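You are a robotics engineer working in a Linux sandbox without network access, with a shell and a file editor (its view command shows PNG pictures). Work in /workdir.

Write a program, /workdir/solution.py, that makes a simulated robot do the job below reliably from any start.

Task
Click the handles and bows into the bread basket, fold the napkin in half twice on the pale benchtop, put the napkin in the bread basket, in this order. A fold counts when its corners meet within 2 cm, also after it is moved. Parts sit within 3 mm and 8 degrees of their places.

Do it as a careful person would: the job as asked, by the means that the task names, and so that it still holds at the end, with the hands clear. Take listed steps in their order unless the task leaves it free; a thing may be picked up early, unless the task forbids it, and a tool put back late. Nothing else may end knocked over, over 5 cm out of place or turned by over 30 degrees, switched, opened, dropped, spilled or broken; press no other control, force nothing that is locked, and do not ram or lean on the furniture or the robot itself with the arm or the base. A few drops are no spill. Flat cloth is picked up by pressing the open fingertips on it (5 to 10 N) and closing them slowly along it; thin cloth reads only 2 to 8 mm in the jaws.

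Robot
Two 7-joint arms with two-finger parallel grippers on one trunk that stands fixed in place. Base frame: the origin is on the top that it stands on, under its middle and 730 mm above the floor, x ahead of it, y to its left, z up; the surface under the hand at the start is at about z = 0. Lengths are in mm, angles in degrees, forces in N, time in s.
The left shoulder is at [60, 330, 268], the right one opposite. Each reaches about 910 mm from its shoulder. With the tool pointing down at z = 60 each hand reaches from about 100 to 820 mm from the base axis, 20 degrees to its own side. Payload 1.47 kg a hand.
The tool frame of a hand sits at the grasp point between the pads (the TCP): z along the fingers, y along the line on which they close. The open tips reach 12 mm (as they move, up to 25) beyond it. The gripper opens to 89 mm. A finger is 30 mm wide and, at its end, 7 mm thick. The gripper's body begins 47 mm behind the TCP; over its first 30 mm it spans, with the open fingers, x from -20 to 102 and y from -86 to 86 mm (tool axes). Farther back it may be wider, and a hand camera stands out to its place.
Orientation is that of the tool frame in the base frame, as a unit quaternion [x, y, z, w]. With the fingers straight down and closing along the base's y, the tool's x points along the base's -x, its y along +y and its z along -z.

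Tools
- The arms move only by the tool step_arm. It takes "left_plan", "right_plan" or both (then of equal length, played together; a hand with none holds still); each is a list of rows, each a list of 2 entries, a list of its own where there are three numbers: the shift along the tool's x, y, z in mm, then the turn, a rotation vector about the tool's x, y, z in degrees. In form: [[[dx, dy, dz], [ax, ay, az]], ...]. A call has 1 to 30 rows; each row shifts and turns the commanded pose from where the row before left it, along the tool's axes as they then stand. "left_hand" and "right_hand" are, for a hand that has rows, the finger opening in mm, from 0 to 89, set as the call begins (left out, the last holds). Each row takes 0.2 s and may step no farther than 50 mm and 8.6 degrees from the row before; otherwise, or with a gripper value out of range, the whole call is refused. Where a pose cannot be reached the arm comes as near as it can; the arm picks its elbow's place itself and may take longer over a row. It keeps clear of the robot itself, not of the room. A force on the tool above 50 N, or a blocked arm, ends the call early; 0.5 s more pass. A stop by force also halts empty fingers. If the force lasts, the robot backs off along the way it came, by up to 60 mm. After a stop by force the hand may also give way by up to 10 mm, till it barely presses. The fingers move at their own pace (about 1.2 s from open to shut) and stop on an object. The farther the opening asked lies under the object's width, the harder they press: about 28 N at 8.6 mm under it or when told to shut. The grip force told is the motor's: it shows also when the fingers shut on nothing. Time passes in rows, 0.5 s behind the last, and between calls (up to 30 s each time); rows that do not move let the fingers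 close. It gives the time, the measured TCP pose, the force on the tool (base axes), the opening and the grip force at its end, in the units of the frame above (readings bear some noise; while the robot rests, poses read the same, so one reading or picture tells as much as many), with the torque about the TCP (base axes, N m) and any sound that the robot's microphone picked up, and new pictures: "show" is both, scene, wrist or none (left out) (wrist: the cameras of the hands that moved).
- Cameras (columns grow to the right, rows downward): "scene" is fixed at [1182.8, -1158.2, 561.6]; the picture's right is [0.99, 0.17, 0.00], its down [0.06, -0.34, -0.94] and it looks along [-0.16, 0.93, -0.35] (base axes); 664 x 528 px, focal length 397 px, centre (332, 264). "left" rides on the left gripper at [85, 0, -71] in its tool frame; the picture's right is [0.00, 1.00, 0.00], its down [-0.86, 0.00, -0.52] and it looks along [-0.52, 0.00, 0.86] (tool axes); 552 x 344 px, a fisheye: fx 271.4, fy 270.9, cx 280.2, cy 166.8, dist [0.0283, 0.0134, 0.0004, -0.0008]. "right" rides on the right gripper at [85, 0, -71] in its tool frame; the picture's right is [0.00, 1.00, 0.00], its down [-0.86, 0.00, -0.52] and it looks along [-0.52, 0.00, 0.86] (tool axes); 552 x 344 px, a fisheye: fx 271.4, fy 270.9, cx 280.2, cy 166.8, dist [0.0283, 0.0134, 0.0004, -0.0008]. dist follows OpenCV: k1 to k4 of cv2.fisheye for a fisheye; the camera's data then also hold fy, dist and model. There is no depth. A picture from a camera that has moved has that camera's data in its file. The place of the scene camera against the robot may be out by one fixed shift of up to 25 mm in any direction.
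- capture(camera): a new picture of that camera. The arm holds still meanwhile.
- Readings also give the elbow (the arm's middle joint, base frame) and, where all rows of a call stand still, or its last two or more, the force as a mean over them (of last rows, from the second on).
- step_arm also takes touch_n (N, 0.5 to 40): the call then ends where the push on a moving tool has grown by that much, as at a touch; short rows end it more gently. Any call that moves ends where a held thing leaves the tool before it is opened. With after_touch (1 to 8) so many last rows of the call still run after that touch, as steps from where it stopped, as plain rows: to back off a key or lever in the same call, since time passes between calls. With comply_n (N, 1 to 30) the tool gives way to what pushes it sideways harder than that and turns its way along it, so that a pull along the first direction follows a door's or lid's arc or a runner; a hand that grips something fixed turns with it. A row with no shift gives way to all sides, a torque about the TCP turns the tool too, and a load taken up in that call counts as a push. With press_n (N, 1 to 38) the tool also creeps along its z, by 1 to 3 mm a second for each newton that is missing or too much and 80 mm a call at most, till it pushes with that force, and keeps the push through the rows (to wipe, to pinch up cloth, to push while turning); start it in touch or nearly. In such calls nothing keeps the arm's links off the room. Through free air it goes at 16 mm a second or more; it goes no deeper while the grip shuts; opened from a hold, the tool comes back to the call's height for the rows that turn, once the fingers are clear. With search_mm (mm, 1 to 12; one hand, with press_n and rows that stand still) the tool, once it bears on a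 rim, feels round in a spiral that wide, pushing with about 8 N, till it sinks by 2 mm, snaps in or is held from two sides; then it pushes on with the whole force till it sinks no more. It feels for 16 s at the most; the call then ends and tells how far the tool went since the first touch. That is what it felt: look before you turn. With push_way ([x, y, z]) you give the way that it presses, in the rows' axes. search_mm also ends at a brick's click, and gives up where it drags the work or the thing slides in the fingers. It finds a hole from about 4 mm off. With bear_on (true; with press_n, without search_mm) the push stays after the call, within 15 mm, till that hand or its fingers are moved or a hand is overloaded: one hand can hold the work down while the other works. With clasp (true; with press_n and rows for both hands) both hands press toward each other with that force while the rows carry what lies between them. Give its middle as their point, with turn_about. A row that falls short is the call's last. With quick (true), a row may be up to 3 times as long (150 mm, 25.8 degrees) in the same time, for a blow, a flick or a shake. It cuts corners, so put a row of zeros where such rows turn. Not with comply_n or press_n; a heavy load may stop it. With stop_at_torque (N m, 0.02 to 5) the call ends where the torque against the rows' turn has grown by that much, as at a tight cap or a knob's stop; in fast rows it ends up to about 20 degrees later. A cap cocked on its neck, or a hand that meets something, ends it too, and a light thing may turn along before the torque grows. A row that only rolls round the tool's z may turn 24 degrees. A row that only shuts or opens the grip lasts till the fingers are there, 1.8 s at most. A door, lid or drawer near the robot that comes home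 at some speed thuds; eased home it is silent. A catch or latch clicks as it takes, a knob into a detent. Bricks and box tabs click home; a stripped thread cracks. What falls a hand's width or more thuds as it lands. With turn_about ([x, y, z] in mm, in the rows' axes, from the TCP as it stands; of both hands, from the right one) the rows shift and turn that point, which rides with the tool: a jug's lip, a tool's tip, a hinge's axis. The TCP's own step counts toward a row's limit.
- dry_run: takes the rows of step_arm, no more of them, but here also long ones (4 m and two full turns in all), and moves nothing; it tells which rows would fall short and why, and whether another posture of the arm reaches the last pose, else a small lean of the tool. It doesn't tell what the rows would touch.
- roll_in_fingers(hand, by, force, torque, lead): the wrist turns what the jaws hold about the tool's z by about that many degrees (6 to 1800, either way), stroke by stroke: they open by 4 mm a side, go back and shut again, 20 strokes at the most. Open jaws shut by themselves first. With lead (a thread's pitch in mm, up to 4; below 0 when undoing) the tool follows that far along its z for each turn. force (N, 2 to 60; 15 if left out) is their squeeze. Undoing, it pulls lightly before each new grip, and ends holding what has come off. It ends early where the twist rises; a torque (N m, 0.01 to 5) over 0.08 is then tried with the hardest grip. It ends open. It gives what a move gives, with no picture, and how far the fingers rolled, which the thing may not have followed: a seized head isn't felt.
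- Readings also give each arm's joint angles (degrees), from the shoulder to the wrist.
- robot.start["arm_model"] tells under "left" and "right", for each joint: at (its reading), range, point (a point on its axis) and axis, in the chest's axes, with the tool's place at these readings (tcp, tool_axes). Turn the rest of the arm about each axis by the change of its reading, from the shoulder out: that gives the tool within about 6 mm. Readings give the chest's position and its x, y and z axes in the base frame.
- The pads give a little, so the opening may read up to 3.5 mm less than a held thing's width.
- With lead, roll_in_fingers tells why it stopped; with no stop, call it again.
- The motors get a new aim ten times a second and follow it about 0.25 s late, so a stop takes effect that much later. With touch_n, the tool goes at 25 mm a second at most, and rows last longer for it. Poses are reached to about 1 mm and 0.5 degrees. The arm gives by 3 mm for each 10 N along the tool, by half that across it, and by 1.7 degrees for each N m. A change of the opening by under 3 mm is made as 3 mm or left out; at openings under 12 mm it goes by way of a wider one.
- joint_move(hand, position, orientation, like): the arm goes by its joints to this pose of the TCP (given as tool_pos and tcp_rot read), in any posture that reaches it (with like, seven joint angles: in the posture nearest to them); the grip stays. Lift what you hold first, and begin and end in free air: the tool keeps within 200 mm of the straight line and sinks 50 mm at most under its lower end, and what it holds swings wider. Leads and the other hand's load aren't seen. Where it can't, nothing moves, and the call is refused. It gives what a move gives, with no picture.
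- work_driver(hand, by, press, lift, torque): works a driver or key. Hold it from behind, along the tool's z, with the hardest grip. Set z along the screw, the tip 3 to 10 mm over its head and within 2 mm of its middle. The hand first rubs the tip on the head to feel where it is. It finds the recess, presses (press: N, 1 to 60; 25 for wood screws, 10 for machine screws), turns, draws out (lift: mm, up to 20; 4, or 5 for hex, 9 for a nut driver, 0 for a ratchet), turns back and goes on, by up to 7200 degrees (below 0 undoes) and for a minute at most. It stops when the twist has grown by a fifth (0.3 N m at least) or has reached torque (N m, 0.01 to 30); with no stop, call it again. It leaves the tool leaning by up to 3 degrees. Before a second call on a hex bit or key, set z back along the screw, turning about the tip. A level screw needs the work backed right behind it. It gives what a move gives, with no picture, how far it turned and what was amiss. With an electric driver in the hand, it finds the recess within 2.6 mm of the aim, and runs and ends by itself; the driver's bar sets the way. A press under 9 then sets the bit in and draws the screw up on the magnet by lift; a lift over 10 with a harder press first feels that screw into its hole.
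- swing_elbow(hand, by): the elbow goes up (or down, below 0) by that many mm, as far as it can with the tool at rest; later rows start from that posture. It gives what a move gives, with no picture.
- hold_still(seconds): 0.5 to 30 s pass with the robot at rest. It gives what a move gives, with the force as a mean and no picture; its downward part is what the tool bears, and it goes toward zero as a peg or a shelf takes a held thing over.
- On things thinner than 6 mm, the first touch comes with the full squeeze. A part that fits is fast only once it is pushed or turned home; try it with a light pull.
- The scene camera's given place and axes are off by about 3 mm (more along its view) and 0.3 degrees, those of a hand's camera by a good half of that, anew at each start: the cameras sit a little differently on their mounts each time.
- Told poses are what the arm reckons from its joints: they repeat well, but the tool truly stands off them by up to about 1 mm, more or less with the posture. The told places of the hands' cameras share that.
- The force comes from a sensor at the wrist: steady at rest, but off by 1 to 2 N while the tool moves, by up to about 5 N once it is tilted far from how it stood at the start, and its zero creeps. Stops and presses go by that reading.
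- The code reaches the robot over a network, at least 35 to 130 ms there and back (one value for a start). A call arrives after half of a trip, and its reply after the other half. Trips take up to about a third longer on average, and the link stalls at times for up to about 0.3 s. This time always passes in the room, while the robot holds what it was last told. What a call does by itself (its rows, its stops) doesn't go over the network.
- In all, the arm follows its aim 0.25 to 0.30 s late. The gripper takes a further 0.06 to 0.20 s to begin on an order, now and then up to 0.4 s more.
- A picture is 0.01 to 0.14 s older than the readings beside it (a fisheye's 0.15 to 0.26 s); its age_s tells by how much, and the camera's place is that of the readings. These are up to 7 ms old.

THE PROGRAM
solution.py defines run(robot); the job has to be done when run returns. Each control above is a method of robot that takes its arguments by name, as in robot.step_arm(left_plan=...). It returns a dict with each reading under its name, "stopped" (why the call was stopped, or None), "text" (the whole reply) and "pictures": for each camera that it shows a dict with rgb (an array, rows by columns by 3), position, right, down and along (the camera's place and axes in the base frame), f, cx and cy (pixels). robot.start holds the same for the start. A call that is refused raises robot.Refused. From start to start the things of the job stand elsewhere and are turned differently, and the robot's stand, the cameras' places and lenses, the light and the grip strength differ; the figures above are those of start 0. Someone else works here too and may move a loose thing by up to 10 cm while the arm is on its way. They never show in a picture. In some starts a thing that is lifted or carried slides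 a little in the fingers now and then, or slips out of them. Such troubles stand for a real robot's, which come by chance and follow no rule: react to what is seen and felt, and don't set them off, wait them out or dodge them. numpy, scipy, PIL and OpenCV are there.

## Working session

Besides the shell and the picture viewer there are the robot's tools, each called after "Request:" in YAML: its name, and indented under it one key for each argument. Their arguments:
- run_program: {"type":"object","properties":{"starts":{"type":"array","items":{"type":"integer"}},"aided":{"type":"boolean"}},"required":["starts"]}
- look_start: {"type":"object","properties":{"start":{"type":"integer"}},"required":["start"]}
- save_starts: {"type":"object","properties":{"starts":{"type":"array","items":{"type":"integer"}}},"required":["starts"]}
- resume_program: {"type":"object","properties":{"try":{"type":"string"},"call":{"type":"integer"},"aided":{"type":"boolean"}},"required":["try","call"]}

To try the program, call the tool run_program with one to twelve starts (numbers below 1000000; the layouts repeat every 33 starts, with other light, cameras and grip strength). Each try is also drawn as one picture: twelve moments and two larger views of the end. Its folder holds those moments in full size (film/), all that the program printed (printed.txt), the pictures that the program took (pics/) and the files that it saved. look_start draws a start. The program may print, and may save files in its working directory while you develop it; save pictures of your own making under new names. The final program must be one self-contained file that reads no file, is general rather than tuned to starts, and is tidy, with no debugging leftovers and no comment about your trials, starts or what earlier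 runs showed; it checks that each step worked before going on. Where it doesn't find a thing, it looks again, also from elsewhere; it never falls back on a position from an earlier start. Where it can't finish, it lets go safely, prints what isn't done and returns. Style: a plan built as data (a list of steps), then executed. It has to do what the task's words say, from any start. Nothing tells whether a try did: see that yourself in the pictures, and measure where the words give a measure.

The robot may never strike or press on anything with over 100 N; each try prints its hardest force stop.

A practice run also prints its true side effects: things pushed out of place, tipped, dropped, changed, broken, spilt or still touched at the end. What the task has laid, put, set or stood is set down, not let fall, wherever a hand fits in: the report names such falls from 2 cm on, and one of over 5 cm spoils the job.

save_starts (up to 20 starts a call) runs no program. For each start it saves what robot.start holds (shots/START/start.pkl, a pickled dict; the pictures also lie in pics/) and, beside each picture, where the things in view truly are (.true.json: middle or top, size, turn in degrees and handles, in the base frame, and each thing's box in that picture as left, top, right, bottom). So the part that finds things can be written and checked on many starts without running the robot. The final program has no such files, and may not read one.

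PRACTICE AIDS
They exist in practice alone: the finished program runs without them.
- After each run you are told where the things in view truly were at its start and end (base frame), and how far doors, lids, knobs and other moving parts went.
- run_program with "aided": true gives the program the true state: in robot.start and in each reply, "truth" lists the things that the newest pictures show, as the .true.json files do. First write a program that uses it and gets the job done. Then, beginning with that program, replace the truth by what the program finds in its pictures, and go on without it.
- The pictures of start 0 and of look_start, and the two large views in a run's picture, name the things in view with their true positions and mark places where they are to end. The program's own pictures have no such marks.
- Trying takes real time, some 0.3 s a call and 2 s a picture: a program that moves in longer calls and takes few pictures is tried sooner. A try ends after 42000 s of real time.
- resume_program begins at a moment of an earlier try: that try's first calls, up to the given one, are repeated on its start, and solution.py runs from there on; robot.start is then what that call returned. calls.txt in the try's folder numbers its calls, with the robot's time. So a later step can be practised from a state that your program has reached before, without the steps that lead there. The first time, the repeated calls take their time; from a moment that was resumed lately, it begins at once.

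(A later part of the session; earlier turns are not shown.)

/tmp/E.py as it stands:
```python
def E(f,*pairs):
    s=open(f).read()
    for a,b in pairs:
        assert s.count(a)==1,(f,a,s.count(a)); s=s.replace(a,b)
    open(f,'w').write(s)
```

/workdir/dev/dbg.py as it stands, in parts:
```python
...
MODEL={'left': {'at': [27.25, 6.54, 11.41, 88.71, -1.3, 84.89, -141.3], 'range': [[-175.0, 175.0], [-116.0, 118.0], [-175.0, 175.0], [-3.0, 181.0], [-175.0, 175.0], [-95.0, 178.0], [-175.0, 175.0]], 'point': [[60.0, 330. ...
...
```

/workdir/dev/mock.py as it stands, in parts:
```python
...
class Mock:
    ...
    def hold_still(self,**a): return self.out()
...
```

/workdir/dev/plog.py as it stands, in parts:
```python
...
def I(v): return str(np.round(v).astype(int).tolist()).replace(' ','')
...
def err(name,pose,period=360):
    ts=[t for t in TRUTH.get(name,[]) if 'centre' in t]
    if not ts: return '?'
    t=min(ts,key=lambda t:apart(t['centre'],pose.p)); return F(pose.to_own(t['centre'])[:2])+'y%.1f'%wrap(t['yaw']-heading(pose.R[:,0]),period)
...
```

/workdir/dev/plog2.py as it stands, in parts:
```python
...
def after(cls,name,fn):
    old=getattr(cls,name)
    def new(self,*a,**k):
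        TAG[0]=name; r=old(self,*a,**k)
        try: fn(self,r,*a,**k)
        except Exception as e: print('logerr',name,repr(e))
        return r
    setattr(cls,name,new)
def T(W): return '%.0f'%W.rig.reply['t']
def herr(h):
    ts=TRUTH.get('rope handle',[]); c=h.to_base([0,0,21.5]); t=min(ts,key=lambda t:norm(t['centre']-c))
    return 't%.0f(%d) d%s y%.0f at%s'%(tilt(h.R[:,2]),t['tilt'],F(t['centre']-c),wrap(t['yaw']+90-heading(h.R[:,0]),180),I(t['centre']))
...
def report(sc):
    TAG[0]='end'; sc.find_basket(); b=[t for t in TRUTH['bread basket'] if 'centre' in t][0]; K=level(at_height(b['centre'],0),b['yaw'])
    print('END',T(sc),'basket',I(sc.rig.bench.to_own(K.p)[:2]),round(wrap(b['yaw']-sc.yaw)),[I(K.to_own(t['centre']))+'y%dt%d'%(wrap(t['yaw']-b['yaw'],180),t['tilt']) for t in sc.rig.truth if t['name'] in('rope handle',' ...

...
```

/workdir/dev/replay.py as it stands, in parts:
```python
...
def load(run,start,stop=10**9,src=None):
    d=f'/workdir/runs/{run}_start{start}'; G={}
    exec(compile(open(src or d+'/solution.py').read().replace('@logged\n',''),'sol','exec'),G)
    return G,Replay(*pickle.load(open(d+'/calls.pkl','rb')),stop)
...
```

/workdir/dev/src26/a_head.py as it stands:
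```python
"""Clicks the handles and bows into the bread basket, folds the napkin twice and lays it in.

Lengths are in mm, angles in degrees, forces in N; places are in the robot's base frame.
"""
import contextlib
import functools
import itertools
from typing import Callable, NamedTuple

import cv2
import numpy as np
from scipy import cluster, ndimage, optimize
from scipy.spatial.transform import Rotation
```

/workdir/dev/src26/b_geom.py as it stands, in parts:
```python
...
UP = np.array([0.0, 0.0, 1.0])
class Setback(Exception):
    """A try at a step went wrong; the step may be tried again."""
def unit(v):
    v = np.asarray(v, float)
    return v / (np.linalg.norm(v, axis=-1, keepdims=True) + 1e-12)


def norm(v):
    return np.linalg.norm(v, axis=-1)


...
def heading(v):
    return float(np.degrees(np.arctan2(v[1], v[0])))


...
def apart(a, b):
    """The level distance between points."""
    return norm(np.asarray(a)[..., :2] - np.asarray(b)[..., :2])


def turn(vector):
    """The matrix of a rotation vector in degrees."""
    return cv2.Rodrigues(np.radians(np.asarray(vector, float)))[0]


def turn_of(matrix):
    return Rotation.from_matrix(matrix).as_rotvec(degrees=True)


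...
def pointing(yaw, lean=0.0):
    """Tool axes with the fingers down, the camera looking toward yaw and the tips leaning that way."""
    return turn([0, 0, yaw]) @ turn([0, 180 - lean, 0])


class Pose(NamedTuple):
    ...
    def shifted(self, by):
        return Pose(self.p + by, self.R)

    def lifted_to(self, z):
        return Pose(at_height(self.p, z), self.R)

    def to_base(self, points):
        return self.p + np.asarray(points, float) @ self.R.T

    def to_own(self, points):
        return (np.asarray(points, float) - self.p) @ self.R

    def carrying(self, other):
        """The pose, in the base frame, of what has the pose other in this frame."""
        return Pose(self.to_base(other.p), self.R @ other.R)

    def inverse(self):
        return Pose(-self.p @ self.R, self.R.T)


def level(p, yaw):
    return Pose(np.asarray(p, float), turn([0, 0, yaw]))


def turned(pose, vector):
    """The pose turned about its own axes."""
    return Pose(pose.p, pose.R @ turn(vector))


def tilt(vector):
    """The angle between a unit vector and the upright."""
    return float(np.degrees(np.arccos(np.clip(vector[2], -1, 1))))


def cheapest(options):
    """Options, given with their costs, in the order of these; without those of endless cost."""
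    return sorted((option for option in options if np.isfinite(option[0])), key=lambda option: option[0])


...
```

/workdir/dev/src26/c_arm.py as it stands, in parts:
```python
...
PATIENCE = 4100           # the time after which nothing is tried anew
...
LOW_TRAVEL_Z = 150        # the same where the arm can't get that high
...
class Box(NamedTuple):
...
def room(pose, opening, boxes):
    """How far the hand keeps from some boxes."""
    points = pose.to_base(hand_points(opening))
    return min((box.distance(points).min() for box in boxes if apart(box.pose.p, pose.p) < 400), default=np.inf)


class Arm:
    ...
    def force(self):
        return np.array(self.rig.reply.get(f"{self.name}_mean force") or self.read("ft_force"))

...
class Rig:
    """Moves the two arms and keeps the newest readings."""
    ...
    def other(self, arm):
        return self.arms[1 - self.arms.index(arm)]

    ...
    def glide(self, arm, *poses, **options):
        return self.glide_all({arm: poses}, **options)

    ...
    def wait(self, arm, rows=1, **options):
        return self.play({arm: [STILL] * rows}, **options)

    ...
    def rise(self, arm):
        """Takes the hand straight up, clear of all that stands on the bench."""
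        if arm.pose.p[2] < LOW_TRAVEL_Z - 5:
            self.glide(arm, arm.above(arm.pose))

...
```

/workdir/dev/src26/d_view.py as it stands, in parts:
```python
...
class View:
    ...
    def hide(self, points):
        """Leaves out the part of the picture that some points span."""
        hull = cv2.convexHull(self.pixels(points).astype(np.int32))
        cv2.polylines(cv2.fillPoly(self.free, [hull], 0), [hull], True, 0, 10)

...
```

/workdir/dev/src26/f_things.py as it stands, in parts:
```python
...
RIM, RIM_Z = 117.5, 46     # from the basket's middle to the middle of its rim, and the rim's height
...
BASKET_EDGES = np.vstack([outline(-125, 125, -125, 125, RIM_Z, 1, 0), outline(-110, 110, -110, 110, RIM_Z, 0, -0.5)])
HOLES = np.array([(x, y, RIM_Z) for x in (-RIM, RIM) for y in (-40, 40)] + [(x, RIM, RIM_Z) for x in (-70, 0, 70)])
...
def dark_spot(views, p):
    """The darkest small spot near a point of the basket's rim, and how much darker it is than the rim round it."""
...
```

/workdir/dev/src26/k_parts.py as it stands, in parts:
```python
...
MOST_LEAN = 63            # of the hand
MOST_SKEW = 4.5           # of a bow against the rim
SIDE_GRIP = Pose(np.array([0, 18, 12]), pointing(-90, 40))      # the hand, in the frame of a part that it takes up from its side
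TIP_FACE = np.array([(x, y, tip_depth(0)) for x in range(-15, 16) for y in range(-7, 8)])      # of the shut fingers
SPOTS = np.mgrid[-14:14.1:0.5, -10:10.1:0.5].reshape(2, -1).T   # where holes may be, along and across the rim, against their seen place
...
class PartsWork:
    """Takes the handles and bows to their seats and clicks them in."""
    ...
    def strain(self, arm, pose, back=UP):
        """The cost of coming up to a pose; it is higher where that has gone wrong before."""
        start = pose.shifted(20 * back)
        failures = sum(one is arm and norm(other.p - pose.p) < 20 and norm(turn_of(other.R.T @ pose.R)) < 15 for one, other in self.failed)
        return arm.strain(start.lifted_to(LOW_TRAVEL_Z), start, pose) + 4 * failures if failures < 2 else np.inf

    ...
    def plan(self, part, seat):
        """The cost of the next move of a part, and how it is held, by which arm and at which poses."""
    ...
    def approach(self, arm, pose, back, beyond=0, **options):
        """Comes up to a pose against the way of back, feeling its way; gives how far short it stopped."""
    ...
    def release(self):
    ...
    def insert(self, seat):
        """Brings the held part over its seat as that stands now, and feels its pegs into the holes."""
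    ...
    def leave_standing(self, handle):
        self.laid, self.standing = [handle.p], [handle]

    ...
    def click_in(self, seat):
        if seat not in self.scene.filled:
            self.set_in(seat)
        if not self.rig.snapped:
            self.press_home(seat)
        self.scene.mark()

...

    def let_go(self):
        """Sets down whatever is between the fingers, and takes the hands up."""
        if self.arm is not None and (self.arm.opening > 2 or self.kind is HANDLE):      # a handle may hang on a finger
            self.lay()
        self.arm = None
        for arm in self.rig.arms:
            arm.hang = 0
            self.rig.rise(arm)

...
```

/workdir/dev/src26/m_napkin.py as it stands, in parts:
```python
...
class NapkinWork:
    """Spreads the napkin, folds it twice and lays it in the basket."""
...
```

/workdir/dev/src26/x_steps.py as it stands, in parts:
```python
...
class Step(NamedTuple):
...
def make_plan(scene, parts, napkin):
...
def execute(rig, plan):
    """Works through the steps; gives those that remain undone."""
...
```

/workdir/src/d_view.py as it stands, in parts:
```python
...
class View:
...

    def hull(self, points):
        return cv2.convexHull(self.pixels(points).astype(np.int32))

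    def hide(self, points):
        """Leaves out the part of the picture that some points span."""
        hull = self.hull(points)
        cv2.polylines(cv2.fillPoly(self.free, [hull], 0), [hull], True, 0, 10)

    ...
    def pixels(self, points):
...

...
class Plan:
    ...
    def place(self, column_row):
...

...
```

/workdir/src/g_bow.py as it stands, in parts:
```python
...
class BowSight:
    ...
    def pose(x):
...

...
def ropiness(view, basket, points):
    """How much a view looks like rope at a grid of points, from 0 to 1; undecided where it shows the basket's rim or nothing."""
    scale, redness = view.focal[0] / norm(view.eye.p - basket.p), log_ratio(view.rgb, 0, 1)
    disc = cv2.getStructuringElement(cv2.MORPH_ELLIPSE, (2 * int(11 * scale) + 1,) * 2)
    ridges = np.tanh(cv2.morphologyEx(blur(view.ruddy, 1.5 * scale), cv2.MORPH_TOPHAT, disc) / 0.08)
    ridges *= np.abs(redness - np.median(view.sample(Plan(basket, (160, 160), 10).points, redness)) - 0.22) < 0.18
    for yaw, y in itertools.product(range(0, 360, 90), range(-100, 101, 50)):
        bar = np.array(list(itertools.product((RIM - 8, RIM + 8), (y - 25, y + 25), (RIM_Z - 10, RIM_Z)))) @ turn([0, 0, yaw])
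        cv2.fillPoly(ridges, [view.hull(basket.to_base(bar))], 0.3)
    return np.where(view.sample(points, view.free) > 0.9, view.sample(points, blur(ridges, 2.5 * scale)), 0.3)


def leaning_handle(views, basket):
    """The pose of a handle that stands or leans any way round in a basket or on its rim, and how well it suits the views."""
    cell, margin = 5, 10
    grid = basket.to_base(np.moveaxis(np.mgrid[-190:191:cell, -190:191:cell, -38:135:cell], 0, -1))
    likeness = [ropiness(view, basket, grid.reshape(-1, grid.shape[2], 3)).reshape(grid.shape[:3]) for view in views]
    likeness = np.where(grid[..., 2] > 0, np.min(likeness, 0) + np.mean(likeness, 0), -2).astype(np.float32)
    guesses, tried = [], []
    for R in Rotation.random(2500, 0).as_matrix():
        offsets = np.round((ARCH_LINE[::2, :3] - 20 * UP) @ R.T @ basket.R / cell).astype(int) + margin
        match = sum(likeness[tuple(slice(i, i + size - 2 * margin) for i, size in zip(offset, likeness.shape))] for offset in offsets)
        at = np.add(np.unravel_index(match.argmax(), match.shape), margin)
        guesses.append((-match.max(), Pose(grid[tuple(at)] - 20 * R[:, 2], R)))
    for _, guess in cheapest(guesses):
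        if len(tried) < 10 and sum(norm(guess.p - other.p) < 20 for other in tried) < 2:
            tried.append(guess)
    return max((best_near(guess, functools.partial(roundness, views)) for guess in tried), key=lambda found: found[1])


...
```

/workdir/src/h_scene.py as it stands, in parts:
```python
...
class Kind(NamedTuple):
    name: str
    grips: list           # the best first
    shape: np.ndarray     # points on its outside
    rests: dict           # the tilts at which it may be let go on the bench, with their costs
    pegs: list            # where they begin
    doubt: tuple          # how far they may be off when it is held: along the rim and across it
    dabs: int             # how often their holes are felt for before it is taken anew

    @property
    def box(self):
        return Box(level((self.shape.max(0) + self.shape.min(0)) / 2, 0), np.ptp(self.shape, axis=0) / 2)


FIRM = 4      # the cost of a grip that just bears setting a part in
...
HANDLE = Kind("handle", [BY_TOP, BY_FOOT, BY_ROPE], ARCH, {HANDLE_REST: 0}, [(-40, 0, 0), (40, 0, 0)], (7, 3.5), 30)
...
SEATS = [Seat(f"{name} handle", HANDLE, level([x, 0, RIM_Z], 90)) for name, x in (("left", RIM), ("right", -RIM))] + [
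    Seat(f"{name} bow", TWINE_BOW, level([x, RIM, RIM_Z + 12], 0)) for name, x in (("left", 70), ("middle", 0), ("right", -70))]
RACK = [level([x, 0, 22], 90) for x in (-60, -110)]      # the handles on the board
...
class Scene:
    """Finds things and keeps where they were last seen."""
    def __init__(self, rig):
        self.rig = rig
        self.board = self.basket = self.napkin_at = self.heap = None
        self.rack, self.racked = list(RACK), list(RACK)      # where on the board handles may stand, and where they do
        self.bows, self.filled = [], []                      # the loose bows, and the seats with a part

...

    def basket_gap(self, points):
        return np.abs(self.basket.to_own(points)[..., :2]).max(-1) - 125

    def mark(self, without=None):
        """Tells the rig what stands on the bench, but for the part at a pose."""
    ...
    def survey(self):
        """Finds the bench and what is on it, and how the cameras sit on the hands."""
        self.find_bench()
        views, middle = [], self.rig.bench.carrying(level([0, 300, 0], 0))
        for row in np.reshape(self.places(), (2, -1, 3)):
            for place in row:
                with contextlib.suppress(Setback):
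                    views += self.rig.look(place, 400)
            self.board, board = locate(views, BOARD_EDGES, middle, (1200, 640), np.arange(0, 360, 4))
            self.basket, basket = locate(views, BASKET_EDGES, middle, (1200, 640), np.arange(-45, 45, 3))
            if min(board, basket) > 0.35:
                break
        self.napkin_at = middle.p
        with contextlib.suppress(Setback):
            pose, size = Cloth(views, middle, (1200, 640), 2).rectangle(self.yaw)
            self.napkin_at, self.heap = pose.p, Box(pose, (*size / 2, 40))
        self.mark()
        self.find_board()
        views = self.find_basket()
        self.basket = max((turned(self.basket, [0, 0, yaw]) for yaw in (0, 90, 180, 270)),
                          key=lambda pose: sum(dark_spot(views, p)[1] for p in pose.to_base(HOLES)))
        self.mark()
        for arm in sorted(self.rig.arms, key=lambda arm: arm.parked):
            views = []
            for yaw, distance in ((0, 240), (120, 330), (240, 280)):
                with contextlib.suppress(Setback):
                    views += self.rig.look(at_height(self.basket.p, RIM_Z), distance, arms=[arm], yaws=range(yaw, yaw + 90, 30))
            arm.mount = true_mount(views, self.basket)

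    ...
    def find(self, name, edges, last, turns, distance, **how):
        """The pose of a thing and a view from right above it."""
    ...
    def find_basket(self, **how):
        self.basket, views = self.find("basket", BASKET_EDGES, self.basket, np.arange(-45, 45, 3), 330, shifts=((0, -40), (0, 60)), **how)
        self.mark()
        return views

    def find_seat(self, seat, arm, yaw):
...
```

```bash
cd /workdir; python3 - <<'P'
import sys; sys.path.insert(0,'/tmp')
from E import E
E('src/g_bow.py',('''    for yaw, y in itertools.product(range(0, 360, 90), range(-100, 101, 50)):
        bar = np.array(list(itertools.product((RIM - 8, RIM + 8), (y - 25, y + 25), (RIM_Z - 10, RIM_Z)))) @ turn([0, 0, yaw])
        cv2.fillPoly(ridges, [view.hull(basket.to_base(bar))], 0.3)
''',''),("undecided where it shows the basket's rim or nothing","undecided where it shows nothing"),
('''any way round in a basket or on its rim, and how well it suits the views."""
''','''any way round in a basket, and how well it suits the views.

    The rim is left out of them, for it looks like a handle seen edge on."""
    for view, yaw, y in itertools.product(views, range(0, 360, 90), range(-100, 101, 50)):
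        view.hide(basket.to_base(list(itertools.product((RIM - 3, RIM + 3), (y - 25, y + 25), (RIM_Z - 8, RIM_Z - 2))) @ turn([0, 0, yaw])))
'''))
E('src/d_view.py',('''    def hull(self, points):
        return cv2.convexHull(self.pixels(points).astype(np.int32))

''',''),("hull = self.hull(points)","hull = cv2.convexHull(self.pixels(points).astype(np.int32))"))

# ---- basket: sides, home
E('src/h_scene.py',
("        self.board = self.basket = self.napkin_at = self.heap = None\n","        self.board = self.basket = self.napkin_at = self.heap = None\n        self.home = None                                     # where the basket stood at first\n"),
('''        views = self.find_basket()
        self.basket = max((turned(self.basket, [0, 0, yaw]) for yaw in (0, 90, 180, 270)),
                          key=lambda pose: sum(dark_spot(views, p)[1] for p in pose.to_base(HOLES)))
        self.mark()
''','''        self.tell_sides(self.find_basket())
        self.home = self.basket
'''),
('''        self.basket, views = self.find("basket", BASKET_EDGES, self.basket, np.arange(-45, 45, 3), 330, shifts=((0, -40), (0, 60)), **how)
        self.mark()
        return views
''','''        last = self.basket
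        self.basket, views = self.find("basket", BASKET_EDGES, last, np.arange(-45, 45, 3), 330, shifts=((0, -40), (0, 60)), **how)
        if norm(turn_of(last.R.T @ self.basket.R)) > 15:
            self.tell_sides(views)
        self.mark()
        return views

    def tell_sides(self, views):
        """Tells which way round the square basket stands, by the holes that are still empty."""
        holes = [p for seat in SEATS if seat not in self.filled for p in seat.place.to_base(seat.kind.pegs)]
        self.basket = max((turned(self.basket, [0, 0, yaw]) for yaw in (0, 90, 180, 270)),
                          key=lambda pose: sum(dark_spot(views, pose.to_base(p))[1] for p in holes))
        self.mark()
'''),
('''    def basket_gap(self, points):''','''    @property
    def basket_is_astray(self):
        return apart(self.basket.p, self.home.p) > 35 or norm(turn_of(self.home.R.T @ self.basket.R)) > 12

    def basket_gap(self, points):'''))
E('src/k_parts.py',
('''    def let_go(self):
''','''    def draw_basket_home(self):
        """Takes the basket by its rim and draws it back to where it first stood, if it has been shifted."""
        scene, rig = self.scene, self.rig
        scene.find_basket()
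        grips = [level([0, 0, 0], yaw).carrying(Pose(np.array([x, -RIM, RIM_Z + 8]), pointing(flip, lean)))
                 for yaw, x, flip, lean in itertools.product((0, 90, 270), (0, 85, -85), (0, 180), (0, 20, -20)) if scene.basket_is_astray]
        paths = [(scene.basket.carrying(grip), scene.home.carrying(grip)) for grip in grips]
        options = cheapest((self.strain(arm, start) + arm.strain(start, end, end.lifted_to(LOW_TRAVEL_Z)) + tilt(-start.R[:, 2]) / 10, arm, start, end)
                           for start, end in paths if room(start, RIM_OPENING, rig.boxes) > 3 for arm in rig.arms)
        for _, arm, start, end in options[:1]:
            self.failed.append((arm, start))
            if self.approach(arm, start, UP, opening=RIM_OPENING) < 4:
                rig.wait(arm, 1, opening=0)
                rig.glide(arm, end, stride=6, swing=2, touch_n=20)
                rig.wait(arm, 2, opening=RIM_OPENING)
                scene.basket = arm.pose.carrying(start.inverse()).carrying(scene.basket)
            rig.rise(arm)
            scene.find_basket()

    def check_basket_home(self):
        if self.scene.basket_is_astray:
            raise Setback("the basket is not back in its place")

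    def let_go(self):
'''),
("MOST_SKEW = 4.5           # of a bow against the rim\n","MOST_SKEW = 4.5           # of a bow against the rim\nRIM_OPENING = 36          # with which the fingers come down astride the rim\n"))
P
OMP_NUM_THREADS=1 python3 /tmp/th4.py 2>&1 | sed 's/np.float..//g'; cat dev/dbg.py | head -60; cat dev/nlog.py | head -70; cat dev/mockparts.py | head -70
```

```text
140_start213 (155, 157, 159, 161) 0.51 [187.6  99.    0. ] 135 fit 0.69 [ 50.9 -88.7  53.1] [-8.9 -4.2  2. ] [-3.4  3.  -8.9] 5
140_start213 (144, 146, 148, 151) 0.63 [188.8 100.3   0. ] 135 fit 0.72 [ 52.1 -92.9  51.3] [ 9.   4.3 -0.9] [-3.   4.7 -8.3] 5
140_start225 (143, 145) 0.67 [201.3  -7.1   0. ] 162 fit 0.53 [-59.5 126.6   5.2] [10.   0.5 -0.8] [ 0.9 -6.3  7.7] 3
140_start213 (165, 167, 169) 0.6 [186.1  99.6   0. ] 135 fit 0.73 [ 53.1 -92.7  51.4] [ 8.6  4.7 -2.2] [-4.3  4.2 -8. ] 4
140_start225 (113, 116) 0.6 [186.8 104.7   0. ] 136 fit 0.42 [-21.  116.5  18.5] [ 9.   1.7 -4.1] [ 4.4 -3.1  8.4] 3
140_start225 (143, 145, 148, 150) 0.63 [200.6  -9.3   0. ] 162 fit 0.54 [   2.6 -105.6   44.3] [ 9.4 -2.8  2. ] [-1.9  0.4  9.8] 4
140_start228 (213, 215, 218) 0.36 [253.4  83.9   0. ] 90 fit 0.57 [ 10.8 -94.8  34.4] [ 7.5 -4.8 -4.6] [-6.6 -5.  -5.5] 4
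140_start228 (207, 209) 0.67 [250.8  84.7   0. ] 90 fit 0.47 [109.9 -16.7  30.9] [-1.1 -9.5  3.1] [ 3.5 -3.2 -8.8] 3
61.72686947133812 (40, 0, 12) left (array([243.5, 168.2,  68.2]), 36.75746995630476)
67.83690876903448 (40, 0, 12) right (array([174.7, 188.1,  48.3]), 52.13241394839504)
# ---- dev helpers
import pickle, time
np.set_printoptions(precision=1,suppress=True,linewidth=170)
def extra(l):
    return [x[:200] for x in l['text'].split('\n') if not x.startswith(('left_','right_','t:','chest')) and 'joints allow' not in x and 'stops so far' not in x]
def say(arm,tag=''):
    l=arm.rig.reply
    print(tag,arm.name[0],'t',l['t'],'p',arm.pose.p,'F',arm.force,'o',arm.opening,'g',arm.read('gripper_force'),extra(l) or '')
def true_bench(truth):
    t=[t for t in truth if t['name']=='pale benchtop'][0]
    f=level(t['top'],t['yaw']); return level(f.to_base([0,-400,0]),t['yaw'])
def find(truth,name): return [t for t in truth if t['name']==name]
def true_basket(truth):
    t=[t for t in truth if t['name']=='bread basket' and 'centre' in t][0]
    return level(at_height(t['centre'],0),t['yaw'])
def nap(rig,cam='scene',tag='',quiet=False):
    for c in [cam,'scene','right','left']:
        T=rig.robot.capture(camera=c)['truth']; t=find(T,'napkin')
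        if t: break
    t=t[0]; c=np.array(t['own_corners'])
    if not quiet: print('  NAP',tag,rig.bench.to_own(c).round().astype(int).tolist(),'open',t['lies_open'],'top',t['top_z'],'sides',norm(c-np.roll(c,-1,0)).round().astype(int).tolist())
    return c
def lookdown(rig,target,h=430,arms=None,alone=True):
    best=None
    for arm in arms or rig.arms:
        for y in range(0,360,30):
            R=pointing(y,-31); c=np.array([target[0],target[1],h])+way(y)*h*0.25
            P=Pose(c-R@[85,0,-71],R); s=arm.strain(P)
            if best is None or s<best[0]: best=(s,arm,P)
    rig.travel(best[1],best[2],alone=alone); return best[1]
MODEL={'left': {'at': [27.25, 6.54, 11.41, 88.71, -1.3, 84.89, -141.3], 'range': [[-175.0, 175.0], [-116.0, 118.0], [-175.0, 175.0], [-3.0, 181.0], [-175.0, 175.0], [-95.0, 178.0], [-175.0, 175.0]], 'point': [[60.0, 330.0, 0.0], [60.0, 330.0, 0.0], [89.7, 314.7, 291.1], [130.4, 282.1, 285.3], [403.1, 65.8, 331.9], [403.1, 65.8, 331.9], [462.4, 18.3, 234.9]], 'axis': [[0.0, 0.0, -1.0], [0.4579, 0.889, 0.0], [-0.1012, 0.0521, -0.9935], [0.6235, 0.7815, -0.0225], [-0.7773, 0.6227, 0.0892], [0.6252, 0.7804, 0.0], [0.0001, -0.0001, 1.0]], 'slides': [False, False, False, False, False, False, False], 'tcp': [462.4, 18.3, 85.1], 'tool_axes': [[-1.0, 0.0, 0.0001], [0.0, 1.0, 0.0001], [-0.0001, 0.0001, -1.0]]}, 'right': {'at': [-62.59, -25.86, 42.03, 118.72, 17.11, 81.45, 153.72], 'range': [[-175.0, 175.0], [-116.0, 118.0], [-175.0, 175.0], [-3.0, 181.0], [-175.0, 175.0], [-95.0, 178.0], [-175.0, 175.0]], 'point': [[60.0, -330.0, 0.0], [60.0, -330.0, 0.0], [1.2, -216.5, 263.7], [48.5, -231.5, 280.7], [372.5, -365.2, 303.2], [372.5, -365.2, 303.2], [440.7, -398.8, 206.2]], 'axis': [[0.0, 0.0, 1.0], [0.8878, 0.4603, 0.0], [-0.2008, 0.3873, 0.8998],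 [0.3821, 0.8767, -0.2921], [0.8876, -0.4362, -0.1482], [0.4409, 0.8975, -0.0011], [0.0, -0.0012, -1.0]], 'slides': [False, False, False, False, False, False, False], 'tcp': [440.7, -399.0, 56.4], 'tool_axes': [[-1.0, -0.0021, 0.0], [-0.0021, 1.0, -0.0012], [0.0, -0.0012, -1.0]]}}
def resumed(robot,bench=None):
    robot.start.setdefault('arm_model',MODEL)
    if 'left_tool_pos' not in robot.start:
        r=robot.hold_still(seconds=0.5); r.pop('pictures',None); robot.start.update(r)
    rig=Rig(robot)
    T=sum([robot.capture(camera=c)['truth'] for c in ('scene','left','right')],[]) if bench is None else None
    rig.bench=true_bench(T) if bench is None else level(level(bench[:2]+[0],bench[2]).to_base([0,-400,0]),bench[2])
    return rig
LOG=[]
def hook(rig):
    cap=rig.robot.capture
    def see(arm):
        r=cap(camera=arm.name); rig.truth=r.get('truth'); rig.pic=r['pictures'][arm.name]; return View(rig.pic)
    rig.see=see
def keep(rig,tag,**kw):
    LOG.append(dict(tag=tag,pic=rig.pic,truth=rig.truth,t=rig.reply['t'],bench=tuple(rig.bench),**kw)); pickle.dump(LOG,open('log.pkl','wb'))
def tc(rig,tag=None):
    t=find(rig.truth,'napkin')[0]; c=np.array(t['own_corners'])
    if tag: print('  NAP',tag,rig.bench.to_own(c).round().astype(int).tolist(),t['lies_open'],'top',t['top_z'],'sides',norm(c-np.roll(c,-1,0)).round().astype(int).tolist())
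    return c
_call=Rig.call; QUIET=False
def _loud(self,control,**a):
    r=_call(self,control,**a)
    if r['stopped'] and not (a.get('touch_n') and 'as was asked' in str(r['stopped'])) and 'it sank and bears' not in str(r['stopped']) and not (QUIET and 'left the tool' in r['stopped']): print('   !!',control,r['t'],r['stopped'][:150])
    return r
Rig.call=_loud
def guarded(fn):
    def run(robot):
        try: fn(robot)
def gaps(c):
    d=norm(c[:,None]-c); return d[np.triu_indices(4,1)].round().astype(int).tolist()
def wrapm(obj,name,after=None,before=None):
    f=getattr(obj,name)
    def g(*a,**k):
        if before: before(*a,**k)
        r=f(*a,**k)
        if after: after(r,*a,**k)
        return r
    setattr(obj,name,g)
def ints(x): return str(np.round(x).astype(int).tolist()).replace(' ','')
def napkin_log(N):
    rig=N.rig; G=globals()
    def tru():
        try: c=tc(rig); return f"t{rig.reply['t']:.0f} n{len(LOG)} "+ints(rig.bench.to_own(c))+' d'+ints(gaps(c))
        except IndexError: return 'not in truth'
    wrapm(N,'look',lambda r,*a: print('  NAP',tru(),'area %.2f'%(N.cloth.area/NAPKIN**2),'rect',ints(N.cloth.rectangle(N.scene.yaw)[1])))
    ag=G['agreeing']
    def lag(*a):
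        cs=ag(*a); print('   seen',[(which(rig,c.p),round(float(c.score),2)) for c in cs],(h:=front_hem(N.cloth,cs,N.scene.yaw)) and (round(apart(h[0].p,h[1].p)),bool(is_neat(h)),bool(flat_behind(N.cloth,h)))); return cs
    G['agreeing']=lag
    wrapm(N,'gather',lambda r,g,w,push=7: print('   pinch',w,[(a.name[0],which(rig,p.p),ints(rig.bench.to_own(p.p)[:2]),a.opening) for a,p in g.items()]))
    wrapm(N,'take_pair',lambda h,*k,**kw: print('   pair span %.0f'%h.span,list(h.facings.values()),[a.opening for a in rig.arms]))
    wrapm(N,'hang',lambda *k: print('   hung span %.0f'%apart(N.left.pose.p,N.right.pose.p),[a.opening for a in rig.arms],'t%.0f'%rig.reply['t']))
    for nm in('draw_out','draw_aside','dangle','hang_by_hem','hang_by_pair','hang_on','put_down','peel','hang_by_side','smooth'): wrapm(N,nm,lambda *k,nm=nm: print('   ==',nm))
    wrapm(N,'draw_taut',lambda h,h0,*k,**kw: print('   taut %.0f>%.0f'%(h0.span,h.span),[a.opening for a in rig.arms]))
    wrapm(N,'let_go',None,lambda arms,*k,**kw: print('   let go',[(a.name[0],a.opening,round(tilt(-a.pose.R[:,2]))) for a in arms]))
    def snap(tag,arm):
        rig.see(arm); print('   '+tag,tru())
    def lay(paths,pause):
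        N.carry({arm: path[:pause] for arm, path in paths.items()}, stride=15)
        rig.play({arm: [STILL] * 3 for arm in paths}); snap('hanging',list(paths)[0])
        N.carry({arm: path[pause:] for arm, path in paths.items()}, stride=15); snap('landed',list(paths)[0])
        N.let_go(list(paths))
    N.lay=lay
class TimeUp(Exception): pass
def limit(rig,t):
    call=rig.call
    def c(control,**a):
        if rig.reply['t']>t: raise TimeUp()
        return call(control,**a)
    rig.call=c
def lead(N):
    def both(grips):
        rig=N.rig; A,B=sorted(grips,key=lambda a:rig.bench.to_own(grips[a].p)[1])
        N.gather(grips,40,to=14)
        rig.play({B:[STILL]*4},press_n=7); rig.wait(B,1,opening=0,press_n=7); rig.glide(B,grips[B].lifted_to(44),stride=8)
        N.gather({A:grips[A]},44); print('   lead',B.opening)
    N.pinch_both_layers=both
def lenient(step):
    def check():
        try: step.check()
        except Setback as e:
            print('  check:',e)
            if 'measures' in str(e) and step.goal.endswith('half') and max(N_.cloth.rectangle(N_.scene.yaw)[1]-[340,195])>0: raise
    return step._replace(check=check)
exec(open('/workdir/dev/mock.py').read())
import sys
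TB=pickle.load(open('/workdir/dev/truebows.pkl','rb'))
for n in map(int,sys.argv[1:]):
    m,rig,ts=mock(n); sc=Scene(rig); sc.board,sc.basket=ts.board,ts.basket; c=rig.bench.to_own(ts.napkin_at); sc.heap=Box(rig.bench.carrying(level([c[0],c[1],0],0)),(60,150,40)); sc.mark()
    world=[Pose(*b) for b in TB[n]]; W=PartsWork(sc)
    locate=lambda views,edges,*a:(ts.board if edges is BOARD_EDGES else ts.basket,0.7)
    bows_in=lambda views:list(world)
    W.measure=lambda:None; dark_spot=lambda v,p:(p,0.4)
    fallen=[lying(HANDLE,rig.bench.to_base([np.random.uniform(-550,150),np.random.uniform(260,380),0]),np.random.uniform(0,360),93).lifted_to(7.5)]; sc.racked=sc.racked[:1]; sc.find_racked=lambda **k:sc.find_board(**k)
    while min(b.distance(fallen[0].p) for b in rig.boxes)<65: fallen[0]=lying(HANDLE,rig.bench.to_base([np.random.uniform(-550,150),np.random.uniform(60,380),0]),np.random.uniform(0,360),93).lifted_to(7.5)
    sc.find_fallen_handle=lambda *a:fallen[0]
    def take(parts,seat,**k):
        p=min([W.plan(q,seat) for q in parts],key=lambda o:o[0]); m.grip=p[1].width if p[1] else 0
        part=PartsWork.take(W,parts,seat); print(' ',seat.kind.name[0],W.arm.name[0],'t%.0f l%.0f'%(tilt(part.R[:,2]),tilt(-W.arm.pose.R[:,2])*np.sign(-W.arm.pose.R[2,0])),int(W.firm),end=';'); world[:]=[b for b in world if b is not part]; return part
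    def release():
        b=W.arm.pose.carrying(W.held)
        if b.p[2]<40 and W.kind is HANDLE: print('layh',rig.bench.to_own(b.p).round(),end=';'); fallen[0]=lying(HANDLE,b.p,heading(b.R[:,0]),np.sign(b.R[2,1])*93).lifted_to(7.5)
        elif b.p[2]<40: print('lay t%.0f z%.0f'%(tilt(b.R[:,2]),b.p[2]),rig.bench.to_own(b.p)[:2].round(),end=';'); world.append(lying(TWINE_BOW,b.p,heading(np.cross(UP,b.R[:,2]))+180 if 0 else heading(b.R[:,0]),np.sign(b.R[2,1])*(180 if tilt(b.R[:,2])>110 else 90 if tilt(b.R[:,2])>80 else 66)))
        elif W.kind is HANDLE: rig.snapped=W.grip is BY_TOP
        else: world.append(sc.basket.carrying(SEATS[len(sc.filled)].place))
        PartsWork.release(W)
    def press(arm,*p):
        PartsWork.press(W,arm,*p)
        if len(p)>1: rig.snapped=True; world.pop()
    def approach(arm,pose,back,beyond=0,**k):
        try: PartsWork.approach(W,arm,pose,back,**k)
        except Setback:
            print('AP',arm.name,rig.bench.to_own(pose.p).round(),round(tilt(-pose.R[:,2])),W.strain(arm,pose),arm.strain(arm.above(pose.shifted(20*back),pose),pose.shifted(20*back),pose)); raise
        return 0
    W.feel_in=lambda pose,seat:(approach(W.arm,pose,UP),setattr(rig,'snapped',W.kind is HANDLE)); W.approach=approach; W.press=press; W.take=take; W.release=release; t0=time.time()
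    import io; o=io.StringIO()
    with contextlib.redirect_stdout(o): left=execute(rig,make_plan(W.scene,W,NapkinWork(W.scene))[1:6])
    print(' '.join(x.split('done:')[0] for x in o.getvalue().split('\n')),end=''); print(n,'left',len(left),'t %.0f'%m.s['t'],'calls',m.calls,'cpu %.0f'%(time.time()-t0))
```

```bash
cd /workdir; python3 - <<'P'
import sys; sys.path.insert(0,'/tmp')
from E import E
E('src/g_bow.py',('''        if len(tried) < 10 and sum(norm(guess.p - other.p) < 20 for other in tried) < 2:
''','''        edge_on = all(abs(unit(guess.to_own(view.eye.p))[1]) < 0.35 for view in views)
        if len(tried) < 10 and not edge_on and sum(norm(guess.p - other.p) < 20 for other in tried) < 2:
'''))
E('src/h_scene.py',("if likeness > 0.57:","if likeness > least + 0.25:"),
('''        plain = [(place, 280, 0.4)''','''        self.find_basket()
        plain = [(place, 280, 0.4)'''),
("plain + [(self.board.p, 140, 0.2)]","plain + [(self.basket.p, 140, 0.27), (self.board.p, 140, 0.2)]"))
E('src/k_parts.py',
('''        rig.wait(arm, 1, opening=0)
        self.arm, self.kind,''','''        in_rim = kind is HANDLE and part.p[2] > RIM_Z - 10 and tilt(part.R[:, 2]) < 25
        unladen = in_rim and rig.load(arm)
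        rig.wait(arm, 1, opening=0)
        self.arm, self.kind,'''),
('''        self.failed.pop()
        arm.hang = 50''','''        if in_rim:
            self.work_loose(part, unladen)
        self.failed.pop()
        arm.hang = 50'''),
('''    def draw_free(self''','''    def work_loose(self, handle, unladen):
        """Draws a handle out of the rim. A peg that jams takes the basket along, so it is waggled till it weighs nothing."""
        rig, arm, start = self.rig, self.arm, self.arm.pose
        for angle, axis in ((3, UP), (4, handle.R[:, 0]), (8, UP), (4, handle.R[:, 1])):
            rig.glide(arm, *(Pose(start.p, turn(share * angle * axis) @ start.R) for share in (1, -1, 0.5, -0.5, 0)), swing=2)
            rig.glide(arm, start.shifted(16 * UP), stride=4)
            if rig.load(arm) < unladen + 0.6:
                return
            rig.glide(arm, start, stride=3, touch_n=6)
        self.laid = [handle.p]
        self.release()
        raise Setback("the handle jams in the rim")

    def draw_free(self'''),
('''    def click_in(self, seat):
        if seat not''','''    def click_in(self, seat):
        if self.scene.basket_is_astray and self.arm is None and not self.laid:
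            with contextlib.suppress(Setback):
                self.draw_basket_home()
        if seat not'''),
('''    def check_basket_home(self):
        if self.scene.basket_is_astray:
            raise Setback("the basket is not back in its place")
''','''    def check_room(self):
        scene = self.scene
        if apart(scene.basket.p, scene.board.p) < apart(scene.home.p, scene.board.p) - 60:
            raise Setback("the basket still stands in the way")
'''))
E('src/c_arm.py',('''    def can_glide(self''','''    def load(self, arm):
        """What the hand bears at rest, but for the sensor's zero."""
        self.wait(arm, 5)
        return -arm.force[2]

    def can_glide(self'''),
("PATIENCE = 4100           # the time after which nothing is tried anew","PATIENCE = 36000          # the time by the clock after which nothing is tried anew"),
('''        return self.reply["t"] > PATIENCE''','''        return time.time() > self.began + PATIENCE'''),
('''robot, robot.start, None
''','''robot, robot.start, None
        self.began = time.time()
'''))
E('src/a_head.py',("import itertools\n","import itertools\nimport time\n"))
E('src/x_steps.py',('''        Step("spread the napkin"''','''        Step("make room for the napkin", parts.draw_basket_home, parts.check_room, parts.let_go, tries=6),
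        Step("spread the napkin"'''))
P
cat > dev/r26.py <<'P'
after(Rig,'load',lambda R,r,arm:print('   load %.2f'%r,arm.force,arm.opening))
after(PartsWork,'draw_basket_home',lambda W,r:print('   basket home?',T(W),I(W.scene.basket.p),round(heading(W.scene.basket.R[:,0])),err('bread basket',W.scene.basket)))
after(Scene,'tell_sides',lambda S,r,v:print('   sides',err('bread basket',S.basket)))
_lh=leaning_handle
def leaning_handle(v,b):
    h,s=_lh(v,b); print('   leaning %.2f'%s,herr(h)); return h,s
@logged
def run(robot):
    import traceback
    t0=robot.start['t']; robot.start.setdefault('arm_model',MODEL); r=robot.hold_still(seconds=0.5); r.pop('pictures',None); robot.start.update(r)
    rig=Rig(robot); rig.bench=level([559,36,0],135); sc=Scene(rig); W=PartsWork(sc); plan=make_plan(sc,W,NapkinWork(sc))
    sc.home=sc.basket=level([187,103,0],135); sc.heap=Box(level([340,-190,0],135),(60,150,40)); LIMIT[0]=t0+SPAN
    if CASE==225:
        sc.board=level([666,-320,0],131); sc.racked=[RACK[1]]; sc.mark(); W.leave_standing(sc.basket.carrying(SEATS[0].place)); steps=plan[1:2]
    elif CASE==2250:
        sc.board=level([666,-320,0],131); sc.racked=[RACK[1]]; sc.mark(); W.draw_basket_home(); W.laid=[sc.basket.carrying(SEATS[0].place).p]; steps=plan[1:2]
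    else:
        sc.board=level([692,-304,0],131); sc.racked=[]; sc.filled=[SEATS[0]]; sc.mark(); rig.losses=[np.array([200,190,0.])]; steps=plan[2:3]
    try: execute(rig,steps); report(sc)
    except TimeoutError: print('PARTS TIMEOUT')
P
echo "CASE=225; SPAN=130" > dev/case.py; ./mk.sh dev/dbg.py dev/plog.py dev/plog2.py dev/case.py dev/r26.py
```

```text
checked
```

Request:
resume_program:
  try: "140_start225"
  call: 100
  aided: true

```text
start 225: the program ran to its end; ended at 316 s after 64 calls; force stops 0; side effects: bb handle1 is still touched; picture: runs/142_start225/film.png
truly, at the start (base frame, mm): rope handle middle [730.0, -409.0, 44.0], turned 126.0 degrees; rope handle middle [701.0, -369.0, 44.0], turned 126.0 degrees; twine bow middle [634.0, -337.0, 25.0], turned 126.0 degrees; twine bow middle [715.0, -253.0, 9.0], turned -23.0 degrees; twine bow middle [581.0, -264.0, 25.0], turned 126.0 degrees; napkin middle [329.0, -184.0, 12.0], its own corners [[473.0, -160.0, 1.0], [416.0, -185.0, 1.0], [160.0, -193.0, 2.0], [349.0, -244.0, 1.0]], 29% lying open; pale benchtop top [276.0, -247.0, 0.0], turned 135.0 degrees; bread basket top [187.0, 103.0, 5.0], turned 135.0 degrees; wound flower pot middle [283.0, -657.0, 38.0], turned 135.0 degrees
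truly, at the end (base frame, mm): rope handle middle [730.0, -409.0, 44.0], turned 126.0 degrees; rope handle middle [106.0, 177.0, 68.0], turned 137.0 degrees; twine bow middle [634.0, -337.0, 25.0], turned 126.0 degrees; twine bow middle [715.0, -253.0, 9.0], turned -23.0 degrees; twine bow middle [581.0, -264.0, 25.0], turned 126.0 degrees; napkin middle [329.0, -184.0, 12.0], its own corners [[473.0, -160.0, 1.0], [416.0, -185.0, 1.0], [160.0, -193.0, 2.0], [349.0, -244.0, 1.0]], 29% lying open; pale benchtop top [276.0, -247.0, 0.0], turned 135.0 degrees; bread basket top [192.0, 97.0, 5.0], turned 137.0 degrees; bread basket middle [192.0, 97.0, 23.0], turned 137.0 degrees; handle board middle [666.0, -320.0, 11.0], turned 126.0 degrees; lantern foot middle [389.0, -764.0, 83.0], turned 135.0 degrees; wound flower pot middle [283.0, -657.0, 38.0], turned 135.0 degrees; dyed twine ball middle [432.0, -891.0, 34.0], turned -5.0 degrees; dyed twine ball middle [-283.0, -7.0, 31.0], turned -5.0 degrees
```

```bash
cd /workdir; cut -c1-200 runs/142_*/log.txt
```

```text
   load -0.03 [-0.1  0.1  0. ] 73.6
   load 3.24 [-0.3  0.  -3.2] 10.8
   load 2.85 [-0.2  0.7 -2.9] 10.8
   load 3.00 [-0.2  0.2 -3. ] 10.8
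   load 3.24 [ 0.2  0.1 -3.2] 10.8
setback (click in the left handle): the handle jams in the rim
   leaning 0.71 t9(0) d[-1.0,3.5,-5.5] y3 at[101,182,68]
   leaning 0.79 t11(0) d[-2.6,0.7,-3.5] y-2 at[101,182,68]
   fallen 230 t11(0) d[-2.6,0.7,-3.5] y-2 at[101,182,68]
   load -0.67 [-0.6 -0.3  0.7] 34.0
PARTS TIMEOUT
cpu 23
```

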